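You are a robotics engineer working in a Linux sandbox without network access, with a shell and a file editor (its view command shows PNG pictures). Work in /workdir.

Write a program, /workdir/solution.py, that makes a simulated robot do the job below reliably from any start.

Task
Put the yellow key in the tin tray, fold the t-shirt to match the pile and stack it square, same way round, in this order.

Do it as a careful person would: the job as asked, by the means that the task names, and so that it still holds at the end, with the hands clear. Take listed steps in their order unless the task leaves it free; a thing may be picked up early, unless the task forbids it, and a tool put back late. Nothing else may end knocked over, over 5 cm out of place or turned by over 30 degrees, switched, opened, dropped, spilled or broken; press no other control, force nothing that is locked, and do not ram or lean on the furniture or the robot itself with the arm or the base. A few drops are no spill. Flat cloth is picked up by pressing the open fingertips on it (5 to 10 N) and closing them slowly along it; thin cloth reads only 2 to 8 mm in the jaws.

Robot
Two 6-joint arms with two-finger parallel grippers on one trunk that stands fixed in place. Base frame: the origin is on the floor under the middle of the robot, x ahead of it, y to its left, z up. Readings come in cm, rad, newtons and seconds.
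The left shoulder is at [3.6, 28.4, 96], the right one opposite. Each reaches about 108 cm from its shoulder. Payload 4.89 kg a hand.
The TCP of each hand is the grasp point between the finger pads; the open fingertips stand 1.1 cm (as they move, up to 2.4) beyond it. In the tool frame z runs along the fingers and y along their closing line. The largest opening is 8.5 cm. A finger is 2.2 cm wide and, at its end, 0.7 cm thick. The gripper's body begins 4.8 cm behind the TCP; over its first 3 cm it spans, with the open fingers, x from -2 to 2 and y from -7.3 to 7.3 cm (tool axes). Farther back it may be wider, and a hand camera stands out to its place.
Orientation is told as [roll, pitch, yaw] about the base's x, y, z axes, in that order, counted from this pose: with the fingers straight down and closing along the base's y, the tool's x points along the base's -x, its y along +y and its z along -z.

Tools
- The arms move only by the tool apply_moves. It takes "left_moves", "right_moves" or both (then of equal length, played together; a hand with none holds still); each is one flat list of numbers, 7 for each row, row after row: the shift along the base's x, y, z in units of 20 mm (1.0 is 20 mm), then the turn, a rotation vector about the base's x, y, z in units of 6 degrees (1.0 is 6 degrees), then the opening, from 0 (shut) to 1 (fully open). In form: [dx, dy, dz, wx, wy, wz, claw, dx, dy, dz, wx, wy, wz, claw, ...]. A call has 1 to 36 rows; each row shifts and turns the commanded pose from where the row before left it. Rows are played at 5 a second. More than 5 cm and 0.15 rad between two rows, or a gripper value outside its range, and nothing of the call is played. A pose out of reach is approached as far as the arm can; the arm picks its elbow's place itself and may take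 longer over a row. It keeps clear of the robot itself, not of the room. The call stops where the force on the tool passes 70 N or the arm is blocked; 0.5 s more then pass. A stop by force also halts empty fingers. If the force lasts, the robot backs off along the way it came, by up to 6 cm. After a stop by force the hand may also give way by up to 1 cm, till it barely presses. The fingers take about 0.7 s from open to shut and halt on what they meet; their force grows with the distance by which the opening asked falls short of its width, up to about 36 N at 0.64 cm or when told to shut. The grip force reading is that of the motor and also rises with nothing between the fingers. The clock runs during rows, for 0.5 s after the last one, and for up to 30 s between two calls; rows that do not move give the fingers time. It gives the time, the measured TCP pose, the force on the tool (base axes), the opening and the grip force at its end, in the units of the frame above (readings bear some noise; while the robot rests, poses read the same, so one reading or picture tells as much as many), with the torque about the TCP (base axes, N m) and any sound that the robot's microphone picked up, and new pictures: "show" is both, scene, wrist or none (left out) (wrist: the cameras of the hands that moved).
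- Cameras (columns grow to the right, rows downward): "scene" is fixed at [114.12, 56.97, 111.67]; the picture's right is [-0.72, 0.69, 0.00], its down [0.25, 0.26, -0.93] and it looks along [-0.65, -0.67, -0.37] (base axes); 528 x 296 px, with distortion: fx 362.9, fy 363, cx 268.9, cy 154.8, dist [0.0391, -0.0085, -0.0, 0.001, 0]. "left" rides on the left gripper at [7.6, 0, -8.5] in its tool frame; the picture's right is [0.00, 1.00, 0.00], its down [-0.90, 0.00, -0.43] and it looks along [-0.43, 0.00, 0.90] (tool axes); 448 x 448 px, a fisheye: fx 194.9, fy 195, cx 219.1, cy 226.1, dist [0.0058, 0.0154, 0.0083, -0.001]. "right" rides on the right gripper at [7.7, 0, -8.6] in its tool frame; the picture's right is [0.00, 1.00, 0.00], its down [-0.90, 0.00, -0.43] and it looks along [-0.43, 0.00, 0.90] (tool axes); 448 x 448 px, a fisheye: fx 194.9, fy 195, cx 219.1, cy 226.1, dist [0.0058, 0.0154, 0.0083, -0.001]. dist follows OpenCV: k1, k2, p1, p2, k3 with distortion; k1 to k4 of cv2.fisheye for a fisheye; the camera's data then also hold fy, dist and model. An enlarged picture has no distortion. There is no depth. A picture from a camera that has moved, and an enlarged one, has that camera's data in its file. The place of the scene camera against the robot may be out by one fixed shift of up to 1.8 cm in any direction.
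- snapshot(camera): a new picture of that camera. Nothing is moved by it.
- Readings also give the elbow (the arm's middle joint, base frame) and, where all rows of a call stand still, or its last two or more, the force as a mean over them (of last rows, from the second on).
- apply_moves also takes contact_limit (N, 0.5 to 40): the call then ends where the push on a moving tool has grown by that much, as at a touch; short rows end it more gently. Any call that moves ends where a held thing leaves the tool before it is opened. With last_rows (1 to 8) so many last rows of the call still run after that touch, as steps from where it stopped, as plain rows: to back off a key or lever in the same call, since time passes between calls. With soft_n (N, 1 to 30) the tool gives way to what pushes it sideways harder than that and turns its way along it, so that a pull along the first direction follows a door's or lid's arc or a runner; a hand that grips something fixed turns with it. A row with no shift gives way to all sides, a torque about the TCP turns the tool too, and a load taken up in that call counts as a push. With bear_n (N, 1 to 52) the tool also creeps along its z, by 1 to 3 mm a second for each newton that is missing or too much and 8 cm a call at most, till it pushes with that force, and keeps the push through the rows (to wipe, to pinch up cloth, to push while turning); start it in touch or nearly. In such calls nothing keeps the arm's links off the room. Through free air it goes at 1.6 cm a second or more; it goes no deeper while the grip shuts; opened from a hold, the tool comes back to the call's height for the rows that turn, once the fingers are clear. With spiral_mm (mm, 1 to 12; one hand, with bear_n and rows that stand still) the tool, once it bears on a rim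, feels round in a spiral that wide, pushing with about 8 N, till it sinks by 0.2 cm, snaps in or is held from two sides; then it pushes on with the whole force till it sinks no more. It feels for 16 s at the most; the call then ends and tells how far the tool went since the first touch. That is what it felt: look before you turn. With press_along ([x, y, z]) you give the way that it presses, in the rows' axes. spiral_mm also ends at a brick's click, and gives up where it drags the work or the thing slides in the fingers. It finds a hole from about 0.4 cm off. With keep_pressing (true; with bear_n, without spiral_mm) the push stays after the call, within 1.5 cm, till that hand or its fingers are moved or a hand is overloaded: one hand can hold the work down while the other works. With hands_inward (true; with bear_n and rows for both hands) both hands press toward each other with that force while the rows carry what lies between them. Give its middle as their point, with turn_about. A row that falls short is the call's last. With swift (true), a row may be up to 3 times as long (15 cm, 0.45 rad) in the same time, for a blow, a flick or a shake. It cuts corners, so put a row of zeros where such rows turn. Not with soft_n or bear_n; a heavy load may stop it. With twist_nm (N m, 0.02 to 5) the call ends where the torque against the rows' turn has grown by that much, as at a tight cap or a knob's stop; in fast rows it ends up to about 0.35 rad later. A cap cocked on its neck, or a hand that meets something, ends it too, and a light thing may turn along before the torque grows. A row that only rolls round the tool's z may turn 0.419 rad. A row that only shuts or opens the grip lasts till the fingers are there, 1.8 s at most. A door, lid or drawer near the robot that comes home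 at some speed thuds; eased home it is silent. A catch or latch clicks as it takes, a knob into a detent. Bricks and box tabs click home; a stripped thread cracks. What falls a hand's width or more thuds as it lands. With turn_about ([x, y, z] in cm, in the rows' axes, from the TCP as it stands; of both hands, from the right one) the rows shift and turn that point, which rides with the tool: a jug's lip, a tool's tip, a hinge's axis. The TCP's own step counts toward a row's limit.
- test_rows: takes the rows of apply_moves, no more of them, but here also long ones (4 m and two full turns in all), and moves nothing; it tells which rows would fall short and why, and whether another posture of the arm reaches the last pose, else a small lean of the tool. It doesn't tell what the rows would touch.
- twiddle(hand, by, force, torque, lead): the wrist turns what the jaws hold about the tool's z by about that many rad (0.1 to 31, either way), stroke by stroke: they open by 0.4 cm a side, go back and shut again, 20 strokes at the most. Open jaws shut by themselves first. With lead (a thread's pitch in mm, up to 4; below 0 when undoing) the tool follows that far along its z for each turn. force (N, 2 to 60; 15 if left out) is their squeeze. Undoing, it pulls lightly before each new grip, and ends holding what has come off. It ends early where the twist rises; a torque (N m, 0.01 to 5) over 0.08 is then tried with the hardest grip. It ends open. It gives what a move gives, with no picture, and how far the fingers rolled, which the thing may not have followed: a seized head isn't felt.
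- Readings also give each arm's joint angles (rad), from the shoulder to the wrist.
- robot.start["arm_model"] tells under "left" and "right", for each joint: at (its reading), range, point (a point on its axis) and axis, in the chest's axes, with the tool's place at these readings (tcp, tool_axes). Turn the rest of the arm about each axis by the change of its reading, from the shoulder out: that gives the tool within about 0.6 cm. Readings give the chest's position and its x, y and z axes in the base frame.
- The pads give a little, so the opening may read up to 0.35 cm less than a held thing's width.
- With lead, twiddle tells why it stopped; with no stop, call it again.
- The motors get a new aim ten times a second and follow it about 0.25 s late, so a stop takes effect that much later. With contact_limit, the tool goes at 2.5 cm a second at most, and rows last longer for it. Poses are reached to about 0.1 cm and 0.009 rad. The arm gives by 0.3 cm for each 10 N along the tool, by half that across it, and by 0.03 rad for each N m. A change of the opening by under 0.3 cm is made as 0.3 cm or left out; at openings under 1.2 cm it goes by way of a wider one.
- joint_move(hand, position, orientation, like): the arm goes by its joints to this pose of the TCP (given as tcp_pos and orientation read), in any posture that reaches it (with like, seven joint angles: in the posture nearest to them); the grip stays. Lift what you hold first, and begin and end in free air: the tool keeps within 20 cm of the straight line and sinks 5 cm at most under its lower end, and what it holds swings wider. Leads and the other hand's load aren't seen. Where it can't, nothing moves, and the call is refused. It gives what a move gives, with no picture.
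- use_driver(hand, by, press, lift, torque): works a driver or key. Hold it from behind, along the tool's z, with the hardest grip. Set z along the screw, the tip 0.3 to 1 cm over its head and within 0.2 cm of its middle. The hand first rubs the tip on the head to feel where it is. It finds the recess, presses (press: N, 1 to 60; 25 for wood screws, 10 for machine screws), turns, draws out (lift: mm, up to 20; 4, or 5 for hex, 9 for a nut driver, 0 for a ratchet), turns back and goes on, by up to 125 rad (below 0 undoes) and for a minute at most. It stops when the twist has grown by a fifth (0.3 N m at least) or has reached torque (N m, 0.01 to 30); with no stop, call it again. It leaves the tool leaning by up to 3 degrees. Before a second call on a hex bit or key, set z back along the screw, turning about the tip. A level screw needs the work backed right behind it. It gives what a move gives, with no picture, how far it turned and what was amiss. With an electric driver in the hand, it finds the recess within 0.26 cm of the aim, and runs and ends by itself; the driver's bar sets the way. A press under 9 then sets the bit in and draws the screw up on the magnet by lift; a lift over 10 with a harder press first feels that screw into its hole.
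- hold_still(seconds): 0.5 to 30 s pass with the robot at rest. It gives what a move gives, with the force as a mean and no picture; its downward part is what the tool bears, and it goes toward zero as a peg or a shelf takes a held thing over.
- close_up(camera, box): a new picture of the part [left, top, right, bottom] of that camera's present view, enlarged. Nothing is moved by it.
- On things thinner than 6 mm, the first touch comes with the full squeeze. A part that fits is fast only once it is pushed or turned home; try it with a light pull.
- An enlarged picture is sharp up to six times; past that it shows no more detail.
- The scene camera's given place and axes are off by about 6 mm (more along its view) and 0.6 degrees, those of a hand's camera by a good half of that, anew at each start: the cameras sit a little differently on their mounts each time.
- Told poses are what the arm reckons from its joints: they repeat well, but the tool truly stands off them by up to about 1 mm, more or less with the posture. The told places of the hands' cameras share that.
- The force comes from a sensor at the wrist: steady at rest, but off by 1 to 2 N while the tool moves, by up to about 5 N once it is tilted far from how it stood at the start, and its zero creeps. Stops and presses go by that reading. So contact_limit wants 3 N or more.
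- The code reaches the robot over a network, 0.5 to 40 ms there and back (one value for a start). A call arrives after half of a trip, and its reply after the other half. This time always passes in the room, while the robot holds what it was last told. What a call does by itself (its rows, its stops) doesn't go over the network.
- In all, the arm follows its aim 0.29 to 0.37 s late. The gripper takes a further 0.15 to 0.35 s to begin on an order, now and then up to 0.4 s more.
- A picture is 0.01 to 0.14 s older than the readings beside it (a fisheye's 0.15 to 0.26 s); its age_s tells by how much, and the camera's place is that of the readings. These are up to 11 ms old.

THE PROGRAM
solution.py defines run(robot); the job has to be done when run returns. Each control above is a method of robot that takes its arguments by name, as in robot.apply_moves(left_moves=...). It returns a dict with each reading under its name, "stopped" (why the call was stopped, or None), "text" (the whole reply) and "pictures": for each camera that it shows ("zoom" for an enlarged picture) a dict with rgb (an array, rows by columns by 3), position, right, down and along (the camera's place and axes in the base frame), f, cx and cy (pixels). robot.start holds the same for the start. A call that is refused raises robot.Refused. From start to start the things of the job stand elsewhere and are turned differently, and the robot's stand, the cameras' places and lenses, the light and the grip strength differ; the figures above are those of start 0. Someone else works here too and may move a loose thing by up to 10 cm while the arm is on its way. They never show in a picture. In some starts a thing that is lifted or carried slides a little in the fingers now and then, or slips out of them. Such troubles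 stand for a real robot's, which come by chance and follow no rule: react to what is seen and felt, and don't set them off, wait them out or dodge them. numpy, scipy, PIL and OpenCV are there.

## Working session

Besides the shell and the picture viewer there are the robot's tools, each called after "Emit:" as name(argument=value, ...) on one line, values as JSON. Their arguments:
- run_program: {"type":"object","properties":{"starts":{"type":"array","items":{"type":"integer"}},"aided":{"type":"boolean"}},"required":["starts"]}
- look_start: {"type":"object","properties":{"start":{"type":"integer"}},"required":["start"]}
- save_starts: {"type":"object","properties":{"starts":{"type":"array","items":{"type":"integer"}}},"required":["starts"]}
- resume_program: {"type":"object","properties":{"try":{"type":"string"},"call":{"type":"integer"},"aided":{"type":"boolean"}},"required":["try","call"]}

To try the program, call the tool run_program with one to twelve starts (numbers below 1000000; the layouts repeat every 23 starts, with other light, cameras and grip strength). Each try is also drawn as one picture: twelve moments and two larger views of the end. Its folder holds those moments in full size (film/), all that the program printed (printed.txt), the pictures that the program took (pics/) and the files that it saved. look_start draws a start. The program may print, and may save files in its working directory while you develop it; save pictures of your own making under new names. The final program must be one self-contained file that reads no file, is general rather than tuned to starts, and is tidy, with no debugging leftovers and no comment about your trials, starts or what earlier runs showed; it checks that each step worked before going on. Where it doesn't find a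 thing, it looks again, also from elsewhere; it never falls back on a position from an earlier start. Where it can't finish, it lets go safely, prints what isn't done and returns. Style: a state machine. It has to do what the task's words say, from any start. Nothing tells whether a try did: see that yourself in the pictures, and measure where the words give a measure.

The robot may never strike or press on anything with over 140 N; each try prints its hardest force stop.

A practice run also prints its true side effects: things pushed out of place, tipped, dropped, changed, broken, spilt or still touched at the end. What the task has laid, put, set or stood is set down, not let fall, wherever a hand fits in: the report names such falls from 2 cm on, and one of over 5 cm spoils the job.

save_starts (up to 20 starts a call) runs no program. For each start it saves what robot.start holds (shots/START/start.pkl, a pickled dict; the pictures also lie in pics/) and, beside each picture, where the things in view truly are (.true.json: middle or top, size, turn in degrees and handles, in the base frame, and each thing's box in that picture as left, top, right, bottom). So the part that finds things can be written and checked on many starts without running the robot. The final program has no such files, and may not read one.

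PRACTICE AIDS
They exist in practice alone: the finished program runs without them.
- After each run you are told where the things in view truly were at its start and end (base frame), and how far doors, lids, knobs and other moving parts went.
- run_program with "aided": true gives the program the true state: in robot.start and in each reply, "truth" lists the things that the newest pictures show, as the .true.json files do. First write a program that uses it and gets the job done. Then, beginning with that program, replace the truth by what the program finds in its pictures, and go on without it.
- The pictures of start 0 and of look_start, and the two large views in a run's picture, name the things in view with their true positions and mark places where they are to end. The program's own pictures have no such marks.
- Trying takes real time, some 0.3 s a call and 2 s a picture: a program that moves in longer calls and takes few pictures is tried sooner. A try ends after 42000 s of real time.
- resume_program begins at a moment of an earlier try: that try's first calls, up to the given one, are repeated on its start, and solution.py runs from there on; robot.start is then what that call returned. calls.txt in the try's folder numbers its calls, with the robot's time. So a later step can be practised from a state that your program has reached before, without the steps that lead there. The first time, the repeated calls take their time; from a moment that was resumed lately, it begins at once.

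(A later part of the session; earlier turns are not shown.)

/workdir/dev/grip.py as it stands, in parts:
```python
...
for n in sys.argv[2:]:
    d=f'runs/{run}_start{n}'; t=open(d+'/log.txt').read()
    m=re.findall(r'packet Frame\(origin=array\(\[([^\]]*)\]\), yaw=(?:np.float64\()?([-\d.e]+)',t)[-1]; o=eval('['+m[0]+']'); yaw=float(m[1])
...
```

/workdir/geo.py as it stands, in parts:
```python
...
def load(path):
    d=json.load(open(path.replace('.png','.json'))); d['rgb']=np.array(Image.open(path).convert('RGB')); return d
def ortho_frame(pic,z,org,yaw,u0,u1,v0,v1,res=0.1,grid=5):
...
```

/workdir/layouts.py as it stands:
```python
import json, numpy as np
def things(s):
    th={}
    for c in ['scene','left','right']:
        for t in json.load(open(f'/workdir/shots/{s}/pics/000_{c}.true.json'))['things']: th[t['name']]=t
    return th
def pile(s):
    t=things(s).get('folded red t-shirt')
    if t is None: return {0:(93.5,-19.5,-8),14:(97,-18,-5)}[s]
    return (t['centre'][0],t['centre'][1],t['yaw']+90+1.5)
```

```bash
cd /workdir; cat dev/spy.py; cat dev/table.py; cat dev/last.py; cat dev/corner.py; cat dev/measure.py; cat dev/brief.py
```

```text
import time as _time, traceback as _tb, builtins as _b
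_LOG = None
def print(*a):
    _b.print(*a, file=_LOG, flush=True)
class Spy:
    """Development only: logs every call and takes scene pictures while cloth is held."""
    def __init__(s, robot):
        s.r = robot; s.start = robot.start; s.Refused = robot.Refused; s.n = 0
    def __getattr__(s, k): return getattr(s.r, k)
    def apply_moves(s, **kw):
        t = _time.time(); hands = [h for h in HANDS if h + '_moves' in kw]
        held = any(kw[h + '_moves'][-1] == 0 for h in hands)
        if held and SHOTS: kw['show'] = 'both'
        rep = s.r.apply_moves(**kw); s.n += 1
        print(f"  #{s.n} t={rep['time']:.1f} real={_time.time()-t:.0f} " + ' | '.join(f"{h[0]} {np.round(rep[h+'_tcp_pos'],1).tolist()} o={np.round(np.degrees(rep[h+'_orientation'])).astype(int).tolist()} f={rep[h+'_wrist_force']} gap={rep[h+'_finger_gap']} gf={rep[h+'_finger_force']}" for h in hands), ('STOP ' + str(rep['stopped'])[:90]) if rep['stopped'] else '', 'SHORT ' + ' '.join(l for l in rep['text'].split('\n') if 'short' in l)[:260] if 'short' in rep['text'] else '', 'PIC' if rep.get('pictures') else '')
        for t in rep.get('truth', []) if rep.get('pictures') else []:
            if t['name'] == 'red t-shirt': print('   top_z', t['top_z'], 'c', t['centre'])
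        return rep
    def snapshot(s, **kw):
        s.n += 1
        print(f'  #{s.n} snapshot PIC')
        return s.r.snapshot(**kw)
SHOTS = False
MEASURE = True
PAT = 0
_JOBS = []
_init = Job.__init__
def _init2(self, robot):
    _init(self, robot); _JOBS.append(self)
Job.__init__ = _init2
TOFILE = True
_run = run
def run(robot):
    global _LOG
    if TOFILE: _LOG = open('log.txt', 'w')
    P = VARIANTS.get(round(robot.start['left_tcp_pos'][0], 2), {}); globals().update(P)
    print(P)
    try:
        _run(Spy(robot))
        if MEASURE:
            job = _JOBS[-1]; job.misses = 0
            print('STATE measure 0')
            for v in (11.5, -11.5, 0):
                job.look(right=job.pile.at(-4, v, 26 if v else 30))
                for t in job.arms.now.get('truth', []) if v == 0 else []:
                    print('TRUTH', t)
            if PAT and not job.undone:
                arms = job.arms; pile = job.pile.moved(w=0.8)
                def show(name):
                    job.look(right=job.pile.at(-4, 0, 30))
                    print('AFTER', name, [t for t in arms.now.get('truth', []) if t['name'] == 'red t-shirt'])
                def go(*ps, **kw):
                    arms.travel(*[{'right': Goal(pile.at(*p), rot(pile.yaw), 8.5)} for p in ps], **kw)
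                for v in (5, -5):
                    go((-9.5, v, 7)); go((-9.5, v, PAT), (-9.5, v, PAT), step=1.5); go((-9.5, v, 7))
                show('pat')
                for v in (5, -5):
                    go((0, v, 7)); go((-1, v, PAT + 0.3), (-14.5, v, PAT + 0.3), step=2); go((-15, v, 7))
                show('stroke')
    except Exception:
        print(_tb.format_exc()); _b.print('CRASH')
import sys, glob, re, numpy as np, cv2, pickle
sys.path.insert(0,'/workdir')
from geo import *
from scipy import ndimage
rows=[]
for run in sys.argv[1:]:
  for d in sorted(glob.glob(f'runs/{run}_start*'),key=lambda d:int(d.split('start')[1])):
    n=int(d.split('start')[1]); t=open(d+'/log.txt').read()
    if 'STATE stack' not in t: continue
    T=[eval(x) for x in re.findall(r'TRUTH (.*)',t)]
    pile=max((x for x in T if x['name'].startswith('folded')),key=lambda x:x['centre'][2]); sh=[x for x in T if x['name']=='red t-shirt'][0]
    yaw=pile['yaw']+90; c,s=np.cos(np.radians(yaw)),np.sin(np.radians(yaw))
    loc=lambda p:(np.array(p)[...,:2]-pile['centre'][:2])@np.array([[c,-s],[s,c]])
    k=loc(sh['corners']); far=k[np.argsort(k[:,0])[2:]]; near=k[np.argsort(k[:,0])[:2]]
    b=t.split('STATE stack')[-1].split('STATE')[0]; ls=[l for l in b.split('\n') if l.startswith('  #')]
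    held=eval(re.findall(r'held (\[\[.*?\]\])',b)[0]); R=float(re.findall(r' R ([\d.]+)',b)[0])
    lay=ls[-4]; o=re.findall(r'o=(\[.*?\])',lay); g=re.findall(r'gap=([\d.]+)',lay)
    e=[np.array(x.split(),float) for x in re.findall(r'\nedges \[(.*?)\] \[(.*?)\]',t)[-1]]; w=e[1]-e[0]
    pk=re.findall(r'\) \[(.*?)\] pile',t)[-1].split()
    off=float(re.findall(r'offset (\S+)',t)[0])
    r=dict(n=f'{run}/{n}',lay=n%23,yaw=yaw,R=R,w0=w[0],w5=w[5],pw=float(pk[1]),hl=held[0][1],hr=held[1][1],gl=float(g[0]),gr=float(g[1]),ol=eval(o[0]),orr=eval(o[1]),
           FL=far[:,1].max(),FR=far[:,1].min(),NL=near[:,1].max(),NR=near[:,1].min(),off=off,top=sh['top_z'],end=float(re.findall(r'end ([\d.]+)',b)[0]))
    rows.append(r)
rows.sort(key=lambda r:r['FL']-r['end'])
for r in rows: print('%-7s L%-2d yaw %3d R %4.1f strip %4.1f %4.1f pk %4.1f held %4.1f %4.1f gap %.2f %.2f'%tuple(r[k] for k in 'n lay yaw R w0 w5 pw hl hr gl gr'.split()),'%-16s'%str(r['orr']).replace(' ',''),'end %.1f FL %4.1f FR %5.1f NL %4.1f NR %5.1f off %4.1f'%tuple(r[k] for k in 'end FL FR NL NR off'.split()),'W %.1f'%(r['FL']-r['FR']),r['top'])
pickle.dump(rows,open('/tmp/rows.pkl','wb'))
import sys, glob, os, re, numpy as np, cv2
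sys.path.insert(0,'/workdir')
from geo import *; from layouts import *
def pl(n): return {0:(91.4,-22.3,-2),14:(93.5,-16.5,17)}.get(n%23,pile(n%23))
run=sys.argv[1]; ims=[]
for d in sorted(glob.glob(f'runs/{run}_start*'),key=lambda d:int(d.split('start')[1])):
    n=int(d.split('start')[1]); f=sorted(glob.glob(d+'/pics/*_right.png'))[-1]; p=pl(n)
    if 'STATE stack' not in open(d+'/log.txt').read(): continue
    im=np.ascontiguousarray(ortho_frame(load(f),78.6,p[:2],p[2],-18,18,-18,18,0.115))
    cv2.putText(im,str(n),(25,30),0,0.6,(0,0,0),2); ims.append(im)
while len(ims)%4: ims.append(ims[0]*0)
Image.fromarray(np.vstack([np.hstack(ims[i:i+4]) for i in range(0,len(ims),4)])).save('view/a.png')
import sys, glob, re, numpy as np, cv2, os
sys.path.insert(0,'/workdir')
from geo import *
cols=[]
for name in sys.argv[1:]:
    d='runs/'+name; t=open(d+'/log.txt').read()
    T=[eval(x) for x in re.findall(r'TRUTH (.*)',t)]
    pile=max((x for x in T if x['name'].startswith('folded')),key=lambda x:x['centre'][2]); yaw=pile['yaw']+90
    m=re.findall(r'packet Frame\(origin=array\(\[(.*?)\]\), yaw=np.float64\((.*?)\)\)',t)[-1]
    po=np.array(m[0].split(','),float); py=float(m[1])
    f=sorted(glob.glob(d+'/pics/*_left.png'))[-1]
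    a=np.ascontiguousarray(ortho_frame(load(f),75.3,po,py,-15,15,-15,15,0.08))
    f=sorted(glob.glob(d+'/pics/*_right.png'))[-3]
    b=np.ascontiguousarray(ortho_frame(load(f),79.3,pile['centre'],yaw,-15,15,-13,17,0.08))
    def enh(x):
        g=x.astype(np.float32); bl=cv2.GaussianBlur(g,(0,0),12); return np.clip(g+1.3*(g-bl),0,255).astype(np.uint8)
    a,b=enh(a),enh(b)
    cv2.putText(a,name,(25,30),0,0.6,(0,0,0),2)
    cols.append(np.vstack([a,b]))
h=len(cols)//2
Image.fromarray(np.vstack([np.hstack(cols[:h]),np.hstack(cols[h:])])).save('view/b.png')
"""Parallax-free widths from the three measuring pictures, and the true corners."""
import sys, glob, re, numpy as np, cv2
sys.path.insert(0,'/workdir')
from geo import *
from scipy import ndimage
run=sys.argv[1]; ims=[]
for d in sorted(glob.glob(f'runs/{run}_start*'),key=lambda d:int(d.split('start')[1])):
    n=int(d.split('start')[1]); t=open(d+'/log.txt').read()
    if 'STATE stack' not in t: continue
    extra=0
    T=[eval(x) for x in re.findall(r'TRUTH (.*)',t)]
    pile=max((x for x in T if x['name'].startswith('folded')),key=lambda x:x['centre'][2]); sh=[x for x in T if x['name']=='red t-shirt'][0]
    yaw=pile['yaw']+90; c,s=np.cos(np.radians(yaw)),np.sin(np.radians(yaw))
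    loc=lambda p:(np.array(p)[...,:2]-pile['centre'][:2])@np.array([[c,-s],[s,c]])
    fs=sorted(glob.glob(d+'/pics/*_right.png'))[-3-t.count('AFTER'):]
    out=[]
    for f,side in zip(fs,(1,-1)):
        im=ortho_frame(load(f),79.0,pile['centre'],yaw,-18,18,-18,18,0.1,0).astype(float)
        red=ndimage.binary_opening(im[...,0]-im[...,1]>0.25*im[...,0]+3,iterations=2)
        lab,_=ndimage.label(ndimage.binary_fill_holes(red)); red=lab==lab[180,180]
        rows=red[90:271:30]
        out.append(18-0.1*rows.argmax(1) if side>0 else -18+0.1*rows[:,::-1].argmax(1))
    k=loc(sh['corners'])
    print(n,t.split('\n')[0].replace("'",'').replace(' ','')[:60],'L',out[0].round(1)[[0,3,6]],'R',out[1].round(1)[[0,3,6]],'w %.1f'%(out[0].max()-out[1].min()),'| true u %.1f %.1f v %.1f %.1f'%(k[:,0].min(),k[:,0].max(),k[:,1].min(),k[:,1].max()),'c',loc(sh['centre']).round(1),'neck',loc(sh['neck']).round(1),'top',sh['top_z'])
    im=np.ascontiguousarray(ortho_frame(load(fs[2]),79.5,pile['centre'],yaw,-18,18,-18,18,0.115))
    P=lambda u,v:(int((18-v)/0.115),int((18-u)/0.115))
    cv2.rectangle(im,P(12.2,10.75),P(-12.2,-10.75),(0,200,0),1)
    for u,v in k: cv2.circle(im,P(u,v),3,(0,0,0),-1)
    cv2.putText(im,str(n),(25,30),0,0.6,(0,0,0),2); ims.append(im)
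while len(ims)%4: ims.append(ims[0]*0)
Image.fromarray(np.vstack([np.hstack(ims[i:i+4]) for i in range(0,len(ims),4)])).save('view/a.png')
import sys; sys.path.insert(0,'/workdir/dev')
from stage import *
for d in dirs(sys.argv[1]):
    t=open(d+'/log.txt').read()
    r=[re.findall(r'f=\[[^,]*,[^,]*, ([^\]]*)\] gap=([\d.]+)',l) for k,s,l in index(d) if s=='stack'][-4:]
    g='L %s>%s R %s>%s'%(r[0][0][1],r[1][0][1],r[0][1][1],r[1][1][1]) if len(r)>3 and len(r[0])>1 else ''
    print(d[d.index('start')+5:],g,' '.join(re.findall(r'\nheld.*?( R .*)',t)+re.findall(r'\n(offset.*|\w+: .*|Not done.*|Traceback)',t))[:400].replace(', ',','),'SHORT' if 'SHORT' in t else '')
```

```bash
cd /workdir; python3 dev/table.py 028 029 030 032; python3 dev/corner.py 032_start34 032_start40 032_start41 032_start44 032_start30 032_start33 032_start43 032_start31
```

```text
029/3   L3  yaw -10 R 10.4 strip 19.6 20.6 pk 21.0 held -8.6 -8.2 gap 0.64 0.51 [1,-25,-19]      end 8.4 FL  6.5 FR -11.1 NL  9.4 NR  -7.5 off -0.8 W 17.6 82.6
030/26  L3  yaw -10 R 10.0 strip 19.8 20.4 pk 20.6 held -8.5 -8.0 gap 0.64 0.60 [1,-25,-18]      end 8.4 FL  9.0 FR -11.3 NL 10.1 NR  -8.3 off -1.3 W 20.3 82.4
032/51  L5  yaw -13 R  9.6 strip 20.0 21.0 pk 21.2 held -9.1 -8.3 gap 0.48 0.44 [13,-27,-26]     end 8.4 FL  9.3 FR -10.5 NL 10.1 NR  -8.6 off  0.7 W 19.8 82.1
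028/1   L1  yaw  10 R  8.7 strip 16.8 19.4 pk 19.4 held -7.7 -7.3 gap 0.63 0.53 [-24,-10,9]      end 7.6 FL  8.6 FR -11.9 NL  8.8 NR  -7.6 off -0.3 W 20.5 82.7
028/2   L2  yaw -11 R 10.8 strip 19.0 21.2 pk 21.2 held -8.9 -8.4 gap 0.44 0.44 [-11,-15,-14]    end 8.6 FL  9.6 FR  -9.9 NL  8.8 NR  -6.8 off -1.6 W 19.5 82.6
030/37  L14 yaw  17 R  9.9 strip 19.4 20.6 pk 21.4 held -9.2 -8.3 gap 0.43 0.56 [-16,-22,13]     end 8.4 FL  9.5 FR -11.7 NL  9.5 NR -10.1 off -0.5 W 21.3 81.6
032/60  L14 yaw  17 R  9.7 strip 20.2 21.4 pk 21.2 held -9.2 -8.3 gap 0.61 0.48 [-12,-23,13]     end 8.4 FL  9.8 FR -10.6 NL 10.4 NR  -9.8 off  0.1 W 20.4 81.7
029/0   L0  yaw  -2 R  9.1 strip 17.6 18.8 pk 19.0 held -7.8 -7.1 gap 0.45 0.38 [-4,-25,-10]     end 8.4 FL  9.8 FR -11.0 NL  9.2 NR  -9.1 off -0.0 W 20.8 81.9
030/36  L13 yaw  -8 R  8.9 strip 19.4 21.2 pk 21.4 held -9.2 -8.3 gap 0.63 0.63 [-11,-20,-13]    end 8.4 FL  9.8 FR -12.4 NL  8.3 NR  -9.9 off -0.8 W 22.3 82.4
028/14  L14 yaw  17 R 10.2 strip 20.8 20.8 pk 21.0 held -9.2 -8.0 gap 0.47 0.65 [-11,-19,13]     end 8.3 FL  9.9 FR -11.3 NL  8.8 NR -10.6 off -1.4 W 21.2 82.1
030/25  L2  yaw -11 R  9.2 strip 18.8 20.0 pk 19.8 held -8.4 -7.5 gap 0.70 0.48 [-14,-20,-15]    end 8.4 FL 10.1 FR -11.0 NL  9.3 NR  -9.2 off -0.7 W 21.1 82.9
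029/2   L2  yaw -11 R 10.7 strip 19.4 21.0 pk 21.0 held -9.0 -8.2 gap 0.44 0.44 [-11,-15,-14]    end 8.4 FL 10.1 FR -10.7 NL  8.9 NR  -8.1 off -1.7 W 20.8 82.0
032/43  L20 yaw -24 R  9.9 strip 19.4 20.4 pk 20.4 held -8.8 -7.8 gap 0.52 0.64 [0,-23,-31]      end 8.4 FL 10.2 FR -11.2 NL  9.9 NR  -9.2 off  0.1 W 21.5 82.0
030/47  L1  yaw  10 R  9.8 strip 20.6 20.6 pk 20.6 held -8.1 -8.7 gap 0.66 0.43 [-20,-10,8]      end 8.4 FL 10.5 FR -11.1 NL  9.6 NR  -7.7 off  0.3 W 21.5 82.8
030/49  L3  yaw -10 R  9.4 strip 19.0 20.6 pk 20.6 held -8.3 -7.8 gap 0.75 0.64 [0,-25,-19]      end 8.4 FL 10.5 FR -10.8 NL 10.0 NR -10.1 off  0.4 W 21.3 81.7
032/59  L13 yaw  -8 R 10.3 strip 19.6 20.4 pk 20.6 held -8.7 -7.9 gap 0.43 0.43 [-10,-24,-13]    end 8.4 FL 10.6 FR -11.3 NL 10.0 NR  -9.6 off -0.1 W 21.9 82.4
029/16  L16 yaw  14 R  9.3 strip 19.5 20.7 pk 21.2 held -8.7 -8.2 gap 0.44 0.68 [-35,0,14]       end 8.4 FL 10.8 FR -11.6 NL  8.9 NR  -9.3 off -0.3 W 22.4 82.2
028/20  L20 yaw -24 R 11.1 strip 19.4 20.6 pk 20.4 held -8.6 -7.7 gap 0.44 0.48 [0,-23,-32]      end 8.6 FL 11.0 FR  -9.8 NL  9.9 NR  -6.7 off -0.3 W 20.8 82.7
028/6   L6  yaw  -2 R 10.1 strip 19.6 20.4 pk 20.4 held -8.6 -7.9 gap 0.63 0.71 [-13,-23,-7]     end 8.3 FL 10.8 FR -11.1 NL  9.0 NR  -9.5 off -1.5 W 21.9 82.0
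032/93  L1  yaw  10 R  8.8 strip 18.6 20.4 pk 20.2 held -7.9 -7.8 gap 0.72 0.76 [-21,-10,9]      end 8.4 FL 10.9 FR -11.3 NL  9.4 NR  -9.5 off  0.3 W 22.2 81.8
028/9   L9  yaw -18 R 10.5 strip 20.4 21.2 pk 21.6 held -9.3 -8.4 gap 0.59 0.73 [5,-23,-27]      end 8.5 FL 11.0 FR -10.9 NL  9.9 NR  -8.1 off  0.2 W 21.9 82.4
032/33  L10 yaw   0 R 10.1 strip 20.4 21.0 pk 21.6 held -9.2 -8.3 gap 0.66 0.74 [-23,-16,-1]     end 8.4 FL 11.1 FR -12.1 NL  9.7 NR  -9.9 off -0.6 W 23.2 81.6
029/6   L6  yaw  -2 R  9.8 strip 19.4 20.2 pk 20.4 held -8.6 -7.7 gap 0.63 0.80 [-13,-23,-7]     end 8.4 FL 11.2 FR -10.6 NL  9.7 NR  -8.0 off  0.0 W 21.8 81.6
028/19  L19 yaw   4 R 10.1 strip 20.8 21.8 pk 21.8 held -9.4 -8.5 gap 0.76 0.72 [-24,-17,2]      end 8.1 FL 11.0 FR -11.0 NL  9.4 NR  -9.1 off -0.8 W 22.0 81.7
032/31  L8  yaw -16 R  9.6 strip 19.8 20.4 pk 20.6 held -9.0 -7.8 gap 0.59 0.48 [20,-27,-30]     end 8.4 FL 11.3 FR  -9.2 NL 11.2 NR  -5.9 off  2.2 W 20.5 82.9
029/18  L18 yaw  -1 R  9.3 strip 19.0 19.8 pk 19.8 held -8.3 -7.5 gap 0.63 0.69 [-14,-15,-3]     end 8.4 FL 11.4 FR -12.3 NL  9.7 NR -12.4 off  0.0 W 23.7 81.7
032/30  L7  yaw   6 R 10.0 strip 19.0 20.6 pk 20.6 held -8.4 -7.9 gap 0.65 0.72 [-28,-13,5]      end 8.4 FL 11.4 FR -10.7 NL 10.0 NR  -8.1 off -0.3 W 22.1 81.9
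032/41  L18 yaw  -1 R  9.9 strip 19.4 21.4 pk 21.4 held -8.7 -8.3 gap 0.49 0.91 [-19,-15,-4]     end 8.4 FL 11.6 FR -13.8 NL 10.3 NR -11.3 off -0.3 W 25.4 81.9
030/32  L9  yaw -18 R 10.1 strip 19.4 20.2 pk 21.0 held -8.8 -8.0 gap 0.65 0.65 [3,-28,-28]      end 8.4 FL 11.6 FR -10.4 NL  9.7 NR  -8.2 off  0.6 W 22.0 82.4
029/7   L7  yaw   6 R  8.9 strip 19.0 21.2 pk 21.2 held -8.6 -8.4 gap 0.61 0.76 [-28,-13,5]      end 8.4 FL 11.6 FR -11.4 NL 10.0 NR  -9.9 off -0.1 W 23.0 82.3
029/1   L1  yaw  10 R  9.1 strip 21.1 19.7 pk 21.4 held -8.3 -9.6 gap 0.49 0.43 [-29,-13,9]      end 8.4 FL 11.6 FR -10.6 NL  9.6 NR  -8.2 off  0.3 W 22.2 82.2
030/23  L0  yaw  -2 R  9.2 strip 19.6 21.2 pk 21.2 held -9.0 -8.2 gap 0.59 0.73 [-8,-26,-9]      end 8.4 FL 11.7 FR -10.9 NL  8.4 NR -10.6 off -1.3 W 22.6 81.5
030/28  L5  yaw -13 R  9.8 strip 18.8 20.6 pk 20.6 held -9.0 -7.9 gap 0.64 0.39 [19,-29,-30]     end 8.4 FL 11.7 FR -10.1 NL 10.7 NR  -8.2 off  1.7 W 21.7 82.6
028/13  L13 yaw  -8 R  9.1 strip 20.2 21.1 pk 21.4 held -9.0 -8.2 gap 0.69 0.69 [-14,-25,-13]    end 7.6 FL 10.9 FR -11.4 NL  9.1 NR -12.1 off -0.3 W 22.3 81.9
029/17  L17 yaw   6 R  8.9 strip 19.4 20.8 pk 21.0 held -8.3 -8.1 gap 0.68 0.68 [-12,-18,2]      end 8.4 FL 11.8 FR -12.1 NL 10.0 NR -10.4 off  0.5 W 23.9 81.7
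032/44  L21 yaw  10 R  9.0 strip 20.2 21.4 pk 21.8 held -9.1 -8.5 gap 0.68 0.88 [-22,-18,8]      end 8.4 FL 11.9 FR -11.0 NL  9.9 NR -11.9 off  1.7 W 22.9 81.8
029/12  L12 yaw  10 R  9.0 strip 19.0 21.2 pk 21.0 held -8.4 -8.2 gap 0.73 0.76 [-21,-14,8]      end 8.4 FL 11.9 FR -10.9 NL 10.1 NR -10.0 off  1.2 W 22.9 81.9
030/70  L1  yaw  10 R  9.5 strip 19.8 20.5 pk 20.4 held -8.2 -8.4 gap 0.71 0.63 [-21,-11,9]      end 8.4 FL 12.1 FR -11.1 NL  9.6 NR  -8.5 off  0.2 W 23.2 82.0
032/40  L17 yaw   5 R  8.6 strip 18.8 21.2 pk 20.8 held -8.3 -8.3 gap 0.68 0.84 [-12,-18,2]      end 8.4 FL 12.1 FR -11.6 NL 10.7 NR -11.3 off  1.1 W 23.8 81.9
030/46  L0  yaw  -2 R  8.8 strip 19.0 20.8 pk 20.6 held -8.6 -8.0 gap 0.68 0.68 [-5,-22,-8]      end 8.4 FL 12.3 FR -10.7 NL 11.0 NR -10.4 off  1.3 W 23.0 81.9
029/21  L21 yaw  10 R  9.7 strip 19.2 21.0 pk 21.0 held -8.9 -8.1 gap 0.62 0.74 [-17,-15,8]      end 8.4 FL 12.3 FR -10.6 NL  9.8 NR -10.0 off  0.4 W 22.9 83.0
030/24  L1  yaw  10 R  9.5 strip 21.1 20.5 pk 21.3 held -8.8 -9.4 gap 0.68 0.44 [-29,-13,9]      end 8.4 FL 12.4 FR -11.8 NL 10.2 NR  -8.9 off -0.3 W 24.2 82.2
028/18  L18 yaw  -1 R  9.6 strip 19.0 20.0 pk 19.8 held -8.1 -7.5 gap 0.72 0.93 [-19,-15,-3]     end 8.0 FL 12.4 FR -12.6 NL  9.0 NR -12.4 off -0.6 W 25.0 81.9
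028/7   L7  yaw   6 R  9.6 strip 20.2 21.1 pk 21.2 held -9.0 -8.2 gap 0.65 0.80 [-28,-13,5]      end 8.0 FL 12.4 FR -12.0 NL  9.2 NR -10.1 off -0.5 W 24.4 81.8
028/21  L21 yaw  10 R 10.4 strip 20.0 21.6 pk 21.8 held -8.8 -8.6 gap 0.62 0.90 [-18,-15,8]      end 8.2 FL 12.9 FR -10.5 NL 10.0 NR  -9.1 off  0.4 W 23.3 81.7
032/34  L11 yaw -20 R  9.3 strip 19.4 21.0 pk 21.0 held -8.5 -8.1 gap 0.64 0.99 [-8,-25,-25]     end 8.4 FL 13.8 FR -10.5 NL  9.5 NR  -9.2 off  1.5 W 24.3 82.1
```

View /workdir/view/b.png

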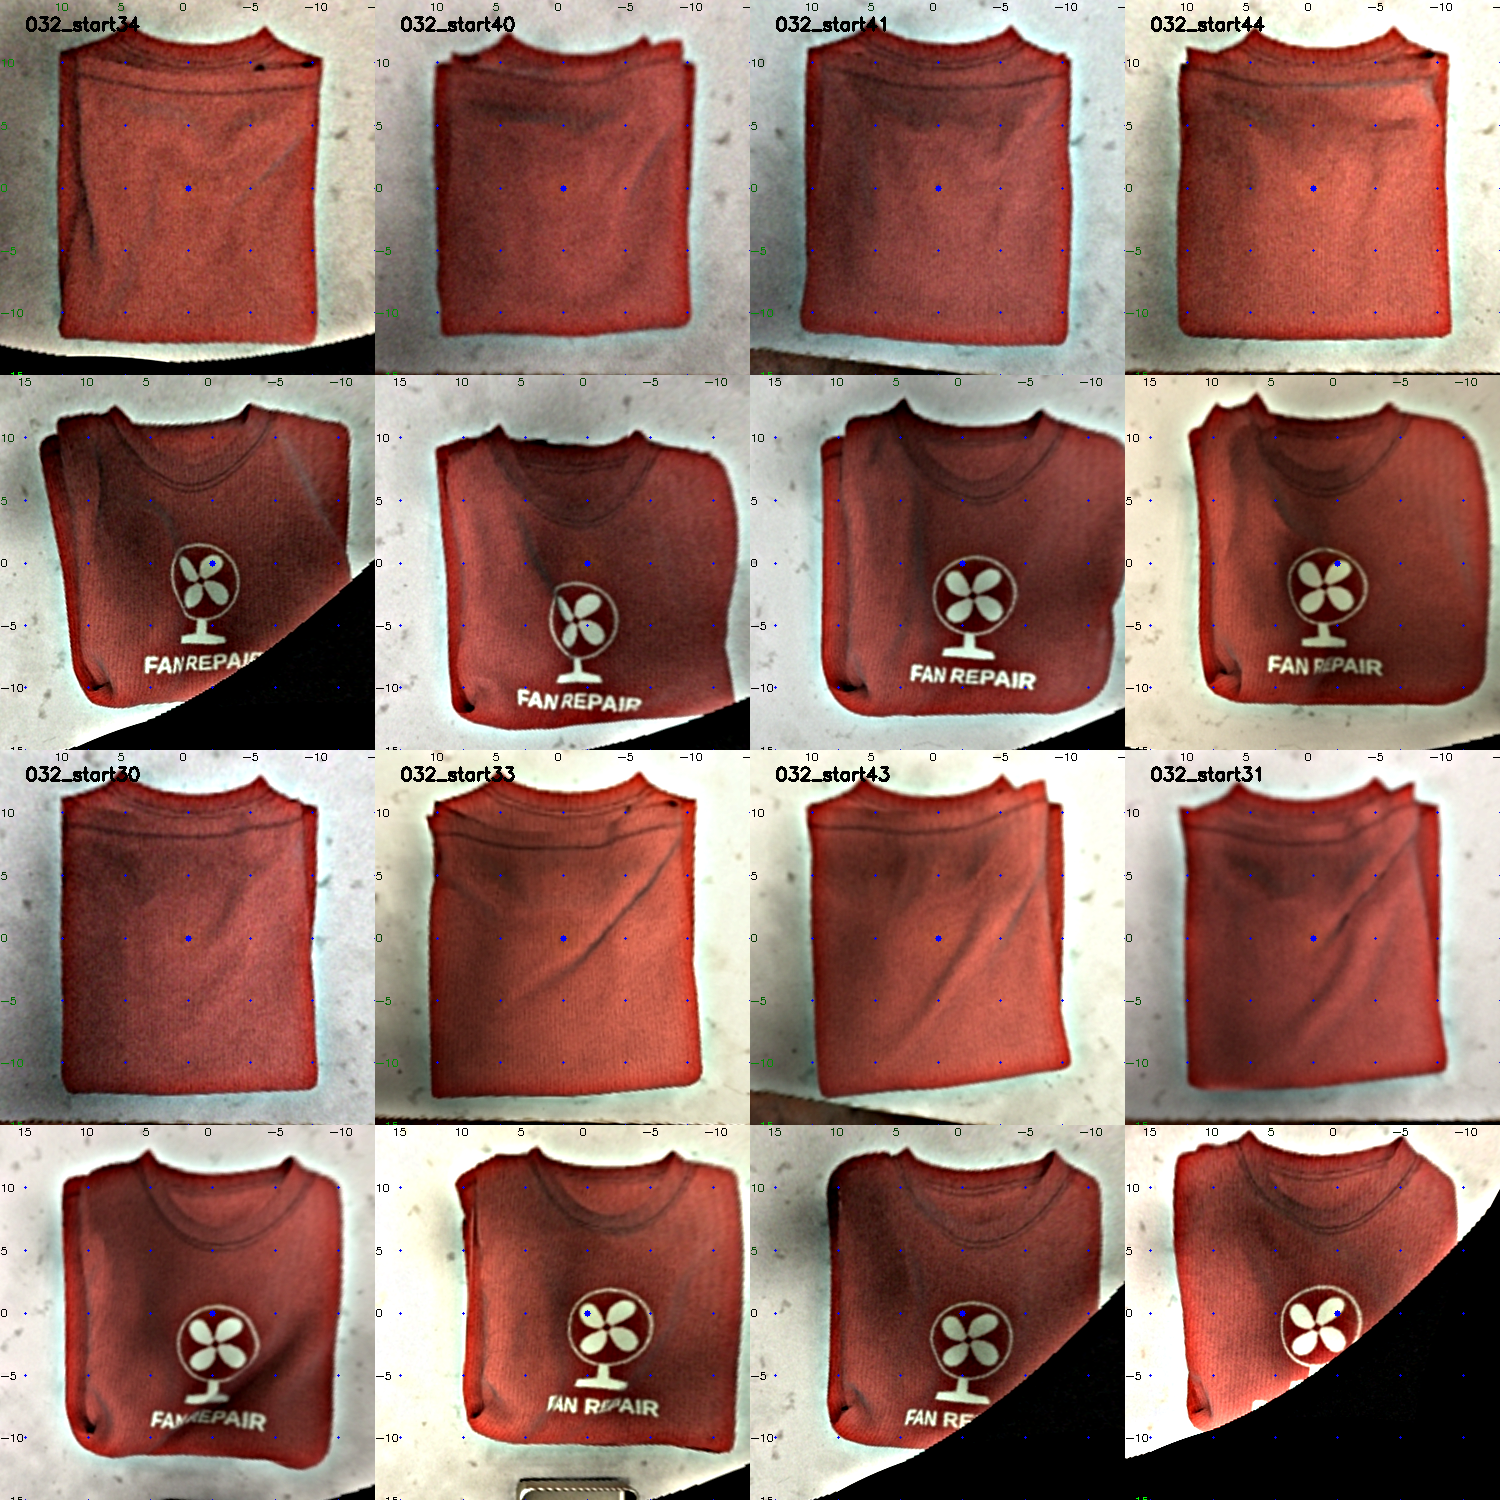

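```bash
cd /workdir; for n in 34 40 41 44 93 30 33 43 31 51 59 60; do echo "== $n"; grep -E "^(edges|strip|far|held|laid)" runs/032_start$n/log.txt | tail -5 | cut -c1-150; done; cat dev/stage.py; cat dev/packets.py; sed -n 1,60p geo.py
```

```text
== 34
edges [ -9.7  -9.7  -9.9 -10.1 -10.5 -10.7] [ 9.7  9.7  9.9 10.1 10.5 10.3]
strip [56.5 29.6 74.2] -1.9 1.6 7.5 [[58.0, 37.1, 74.2], [57.5, 22.1, 74.2]]
far 25.0 middle [0.3 0.4] neck 24.3 share 1.0
held [[-9.0, -8.5, 0.5], [7.0, -8.1, 0.5]] R 9.3 start -12.0 height 24.4 end 8.4
laid [np.float64(8.7), np.float64(5.8)] [0.64, 0.99]
== 40
edges [ -9.3  -9.5  -9.7 -10.1 -10.5 -10.7] [ 9.5  9.7  9.7 10.1 10.3 10.5]
strip [58.1 21.2 74.2] -3.4 2.1 7.4 [[60.1, 28.5, 74.2], [58.8, 13.8, 74.2]]
far 24.1 middle [-0.1 -0.2] neck 23.5 share 1.0
held [[-8.3, -8.3, 0.5], [7.8, -8.3, 0.7]] R 8.6 start -6.8 height 26.9 end 8.4
laid [np.float64(8.5), np.float64(6.9)] [0.68, 0.84]
== 41
edges [ -9.7  -9.9  -9.9 -10.1 -10.7 -10.9] [ 9.7  9.7 10.1 10.3 10.3 10.5]
strip [52.8 15.7 74.1] 4.5 2.0 7.5 [[53.7, 23.3, 74.1], [54.5, 8.3, 74.1]]
far 24.7 middle [0.4 0.3] neck 23.9 share 1.0
held [[-9.0, -8.7, 0.5], [7.1, -8.3, 0.5]] R 9.9 start -9.5 height 25.9 end 8.4
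laid [np.float64(9.1), np.float64(6.6)] [0.49, 0.91]
== 44
edges [ -9.9 -10.1 -10.1 -10.3 -10.5 -10.7] [10.3 10.1 10.3 10.5 10.7 10.7]
strip [50.3 25.1 74.2] -0.1 1.3 7.9 [[51.8, 32.9, 74.2], [51.4, 17.2, 74.2]]
far 24.3 middle [0.6 0.6] neck 23.7 share 1.0
held [[-8.6, -9.1, 0.5], [7.5, -8.5, 0.6]] R 9.0 start -11.2 height 24.4 end 8.4
laid [np.float64(8.6), np.float64(6.7)] [0.68, 0.88]
== 93
edges [ -9.7  -9.5  -9.5  -9.9 -10.1 -10.1] [ 8.9  9.5  9.5  9.9 10.3 10.3]
strip [61.3 21.  74.2] -0.4 1.7 7.2 [[62.3, 28.1, 74.2], [62.8, 13.8, 74.2]]
far 23.8 middle [-1.2 -1.2] neck 22.9 share 1.0
held [[-8.5, -7.9, 0.4], [7.5, -7.8, 0.4]] R 8.8 start -12.0 height 24.4 end 8.4
laid [np.float64(8.2), np.float64(7.4)] [0.72, 0.76]
== 30
edges [ -9.5  -9.7  -9.7  -9.9 -10.3 -10.5] [ 9.5  9.7  9.7  9.9 10.1 10.1]
strip [58.5 27.9 74.2] -0.9 1.4 7.4 [[60.1, 35.2, 74.2], [59.5, 20.5, 74.2]]
far 24.3 middle [-0.2 -0.3] neck 23.8 share 1.0
held [[-9.1, -8.4, 0.5], [6.9, -7.9, 0.7]] R 10.0 start -12.0 height 24.4 end 8.4
laid [np.float64(8.7), np.float64(8.3)] [0.65, 0.72]
== 33
edges [ -9.9 -10.3 -10.3 -10.1 -10.3 -10.5] [10.5 10.3 10.1 10.3 10.3 10.5]
strip [56.2 24.5 74.2] 1.7 0.4 8.0 [[57.4, 32.5, 74.2], [57.5, 16.5, 74.2]]
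far 25.1 middle [-0. -0.] neck 24.4 share 1.0
held [[-9.1, -9.2, 0.5], [7.0, -8.3, 0.7]] R 10.1 start -12.0 height 24.4 end 8.4
laid [np.float64(8.7), np.float64(8.0)] [0.66, 0.74]
== 43
edges [ -9.5  -9.7  -9.7  -9.7 -10.1 -10.3] [ 9.9  9.7  9.5  9.9 10.1 10.1]
strip [61.  20.5 74.2] 10.4 1.0 7.5 [[61.1, 28.1, 74.2], [63.4, 13.4, 74.2]]
far 24.3 middle [0.2 0.1] neck 23.7 share 1.0
held [[-8.9, -8.8, 0.6], [7.2, -7.8, 0.6]] R 9.9 start -12.0 height 24.4 end 8.4
laid [np.float64(9.0), np.float64(7.7)] [0.52, 0.64]
== 31
edges [-10.1 -10.1  -9.9  -9.9 -10.3 -10.3] [ 9.7  9.9  9.9  9.9 10.1 10.1]
strip [64.4 35.8 74.2] -4.9 0.4 7.8 [[66.5, 43.5, 74.2], [64.9, 28.0, 74.2]]
far 23.9 middle [0.5 0.4] neck 23.2 share 1.0
held [[-8.5, -9.0, 0.5], [7.4, -7.8, 0.9]] R 9.6 start -12.0 height 24.4 end 8.4
laid [np.float64(9.0), np.float64(7.5)] [0.59, 0.48]
== 51
edges [ -9.7 -10.1 -10.3 -10.1 -10.3 -10.5] [10.3 10.1 10.1 10.3 10.5 10.5]
strip [62.1 43.7 74.2] -10.5 1.1 7.8 [[64.9, 51.1, 74.2], [61.9, 35.9, 74.2]]
far 25.4 middle [0.6 0.8] neck 24.7 share 1.0
held [[-9.1, -9.1, 0.5], [6.1, -8.3, 0.9]] R 9.6 start -12.0 height 24.4 end 8.4
laid [np.float64(9.1), np.float64(8.0)] [0.48, 0.44]
== 59
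edges [ -9.7  -9.7  -9.7  -9.7 -10.1 -10.3] [ 9.9  9.9  9.7  9.9 10.1 10.1]
strip [67.3 29.9 74.2] -14.0 0.8 7.6 [[70.6, 36.9, 74.2], [66.5, 22.2, 74.2]]
far 24.5 middle [0.8 0.6] neck 23.8 share 1.0
held [[-9.1, -8.7, 0.6], [6.9, -7.9, 0.4]] R 10.3 start -9.8 height 25.6 end 8.4
laid [np.float64(9.4), np.float64(8.5)] [0.43, 0.43]
== 60
edges [-10.1 -10.1 -10.3 -10.1 -10.5 -10.7] [10.1 10.1 10.1 10.3 10.7 10.7]
strip [67.6 37.3 74.2] -6.8 1.2 7.9 [[70.0, 45.0, 74.2], [67.7, 29.4, 74.2]]
far 23.9 middle [-0.  -0.1] neck 23.1 share 1.0
held [[-8.7, -9.2, 0.6], [6.8, -8.3, 1.0]] R 9.7 start -11.2 height 24.4 end 8.4
laid [np.float64(9.4), np.float64(8.7)] [0.61, 0.48]
"""Rectified pictures of a stage, for all starts of a run."""
import sys, glob, os, re, json, numpy as np, cv2
sys.path.insert(0,'/workdir'); sys.path.insert(0,'/workdir/dev')
from geo import *; from strip import shirt
from layouts import pile
def pl(n): return {0:(91.4,-22.3,-2),14:(93.5,-16.5,17)}.get(n%23,pile(n%23))
def index(d):
    """[(picture number, state, log line)]"""
    nums=sorted({int(os.path.basename(f)[:3]) for f in glob.glob(d+'/pics/*.png')})[1:]
    L=open(d+'/log.txt').read().split('\n'); out=[]; cur=None
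    if any(' PIC' in l for l in L):
        for l in L:
            if l.startswith('STATE'): cur=l.split()[1]
            if l.startswith('  #') and ' PIC' in l and len(out)<len(nums): out.append((nums[len(out)],cur,l))
        return out
    rows=[]
    for l in L:
        if l.startswith('STATE'): cur=l.split()[1]
        if l.startswith('  #'): rows.append((cur,l))
    k=0
    from scipy.spatial.transform import Rotation as R
    for n in nums:
        for j in range(k,len(rows)):
            ok=False
            for h,p,o in re.findall(r'([lr]) (\[[^\]]*\]) o=(\[[^\]]*\])',rows[j][1]):
                f=f"{d}/pics/{n:03d}_{'left' if h=='l' else 'right'}.json"
                if os.path.exists(f):
                    c=np.array(eval(p))+R.from_euler('xyz',eval(o),degrees=True).apply([-7.6,0,8.5])
                    ok|=np.linalg.norm(c-json.load(open(f))['position'])<0.45
            if ok: out.append((n,*rows[j])); k=j+1; break
    return out
def pics(d,state,cam):
    return [f for f in (f'{d}/pics/{k:03d}_{cam}.png' for k,s,_ in index(d) if s==state) if os.path.exists(f)]
def dirs(run): return sorted(glob.glob(f'runs/{run}_start*'),key=lambda d:int(d.split('start')[1]))
def sheet(ims,cols,out='view/a.png'):
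    cols=min(cols,len(ims))
    while len(ims)%cols: ims.append(ims[0]*0)
    Image.fromarray(np.vstack([np.hstack(ims[i:i+cols]) for i in range(0,len(ims),cols)])).save(out)
def label(im,t):
    im=np.ascontiguousarray(im); cv2.putText(im,str(t),(22,30),0,0.55,(0,0,0),2); return im
if __name__=='__main__':
    run,kind=sys.argv[1:3]; ims=[]
    for d in dirs(run):
        n=int(d.split('start')[1])
        if kind=='strip':
            f=pics(d,'see_strip','left')
            if f: o,y=shirt(n); ims.append(label(ortho_frame(load(f[-1]),74.5,o,y,-4,54,-17,17,0.15),n))
        if kind=='packet':
            f=pics(d,'see_packet','left'); m=re.search(r'packet Frame\(origin=array\(\[([^\]]*)\]\), yaw=(?:np.float64\()?([-\d.e]+)',open(d+'/log.txt').read())
            if f and m: ims.append(label(ortho_frame(load(f[0]),74.8,[float(x) for x in m.group(1).split(',')],float(m.group(2)),-16,16,-16,16,0.11),n))
    sheet(ims,6 if kind=='strip' else 5,sys.argv[3] if len(sys.argv)>3 else 'view/a.png')
import sys, glob, re, numpy as np, cv2
sys.path.insert(0,'/workdir')
from geo import *
run=sys.argv[1]; ims=[]
for d in sorted(glob.glob(f'runs/{run}_start*'),key=lambda d:int(d.split('start')[1])):
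    n=int(d.split('start')[1]); t=open(d+'/log.txt').read()
    if 'STATE stack' not in t: continue
    m=re.findall(r'packet Frame\(origin=array\(\[(.*?)\]\), yaw=(?:np.float64\()?([-\d.e]+)',t)[0]
    o=np.array(m[0].split(','),float); yaw=float(m[1])
    f=sorted(glob.glob(d+'/pics/*_left.png'))[-1]
    im=np.ascontiguousarray(ortho_frame(load(f),75,o,yaw,-18,18,-18,18,0.115))
    cv2.putText(im,str(n),(25,30),0,0.6,(0,0,0),2); ims.append(im)
    print(n,' '.join(re.findall(r'\n(far .*|held.*?R [\d.]+)',t)))
while len(ims)%4: ims.append(ims[0]*0)
Image.fromarray(np.vstack([np.hstack(ims[i:i+4]) for i in range(0,len(ims),4)])).save('view/b.png')
import numpy as np, cv2
def project(pic, P):
    P=np.asarray(P,float); d=P-np.asarray(pic['position'])
    x=d@np.asarray(pic['right']); y=d@np.asarray(pic['down']); z=d@np.asarray(pic['along'])
    m=pic.get('model'); k=pic.get('dist'); fy=pic.get('fy',pic['f'])
    if m=='fisheye':
        r=np.hypot(x,y)+1e-9; th=np.arctan2(r,z); t2=th*th
        td=th*(1+t2*(k[0]+t2*(k[1]+t2*(k[2]+t2*k[3]))))
        u=x/r*td; v=y/r*td
    else:
        z=np.where(z>1e-3,z,1e-3)
        u=x/z; v=y/z
        if k is not None and m=='radial':
            r2=np.minimum(u*u+v*v,3); g=1+r2*(k[0]+r2*(k[1]+r2*k[4]))
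            u,v=u*g+2*k[2]*u*v+k[3]*(r2+2*u*u), v*g+k[2]*(r2+2*v*v)+2*k[3]*u*v
    return np.stack([pic['f']*u+pic['cx'], fy*v+pic['cy']],-1)
def ortho(pic,z,x0=35,x1=130,y0=-60,y1=80,res=0.2):
    xs=np.arange(x1,x0,-res); ys=np.arange(y1,y0,-res)
    X,Y=np.meshgrid(xs,ys,indexing='ij')
    uv=project(pic,np.stack([X,Y,np.full_like(X,z)],-1)).astype(np.float32)
    return cv2.remap(pic['rgb'],uv[...,0],uv[...,1],cv2.INTER_CUBIC)
import json
from PIL import Image
def load(path):
    d=json.load(open(path.replace('.png','.json'))); d['rgb']=np.array(Image.open(path).convert('RGB')); return d
def ortho_frame(pic,z,org,yaw,u0,u1,v0,v1,res=0.1,grid=5):
    us=np.arange(u1,u0,-res); vs=np.arange(v1,v0,-res)
    U,V=np.meshgrid(us,vs,indexing='ij'); c,s=np.cos(np.radians(yaw)),np.sin(np.radians(yaw))
    uv=project(pic,np.stack([org[0]+U*c-V*s,org[1]+U*s+V*c,np.full_like(U,z)],-1)).astype(np.float32)
    im=cv2.remap(pic['rgb'],uv[...,0],uv[...,1],cv2.INTER_CUBIC)
    if grid:
        for u in np.arange(np.ceil(u0/grid)*grid,u1,grid):
            for v in np.arange(np.ceil(v0/grid)*grid,v1,grid):
                cv2.circle(im,(int(round((v1-v)/res)),int(round((u1-u)/res))),1 if (u or v) else 3,(0,0,255),-1)
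            cv2.putText(im,str(int(u)),(0,int((u1-u)/res)+4),0,0.35,(0,120,0),1)
        for v in np.arange(np.ceil(v0/grid)*grid,v1,grid):
            cv2.putText(im,str(int(v)),(int((v1-v)/res)-8,10),0,0.35,(0,120,0),1)
    return im
```

```bash
cd /workdir; grep -n "aside\|HEM_INSET" src_v27/d_job.py src_v29/d_job.py src_v30/d_job.py | grep -v "turn\|goals" ; cat > dev/inset.py <<'E'
import sys, glob, re, numpy as np, cv2, pickle
sys.path.insert(0,'/workdir')
from geo import *
rows=pickle.load(open('/tmp/rows.pkl','rb')); rows.sort(key=lambda r:r['gr']); ims=[]
for r in rows:
    run,n=r['n'].split('/'); d=f'runs/{run}_start{n}'; t=open(d+'/log.txt').read()
    m=re.findall(r'packet Frame\(origin=array\(\[(.*?)\]\), yaw=np.float64\((.*?)\)\)',t)[-1]
    po=np.array(m[0].split(','),float); py=float(m[1])
    f=sorted(glob.glob(d+'/pics/*_left.png'))[-1]
    a=ortho_frame(load(f),75.3,po,py,3,14,-12.5,12.5,0.085,0).astype(np.float32)
    g=a[...,0]; bl=cv2.GaussianBlur(g,(0,0),6); e=np.clip(128+ 900*(g-bl)/(bl+20),0,255)
    red=a[...,0]-a[...,1]>0.2*a[...,0]
    im=np.ascontiguousarray(np.dstack([np.where(red,e,255)]*3).astype(np.uint8))
    cv2.putText(im,'%s g%.2f t%.1f W%.1f FL%.1f'%(r['n'],r['gr'],r['w5']-r['w0'],r['FL']-r['FR'],r['FL']),(2,12),0,0.42,(200,0,0),1); ims.append(im)
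while len(ims)%5: ims.append(ims[0]*0)
Image.fromarray(np.vstack([np.hstack(ims[i:i+5]) for i in range(0,len(ims),5)])).save('view/b.png')
E
python3 dev/inset.py
```

```text
src_v30/d_job.py:19:HEM_INSET = 0.8         # and this far inside the right edge, so that it ends up hidden
src_v30/d_job.py:390:        aside = np.clip(HEM_INSET - self.taper / 2, -0.6, 0.4)
src_v30/d_job.py:391:        arms.travel(*self.hem_arc(crease.moved(0, aside), (60, 40, 20, 0)), step=4)
```

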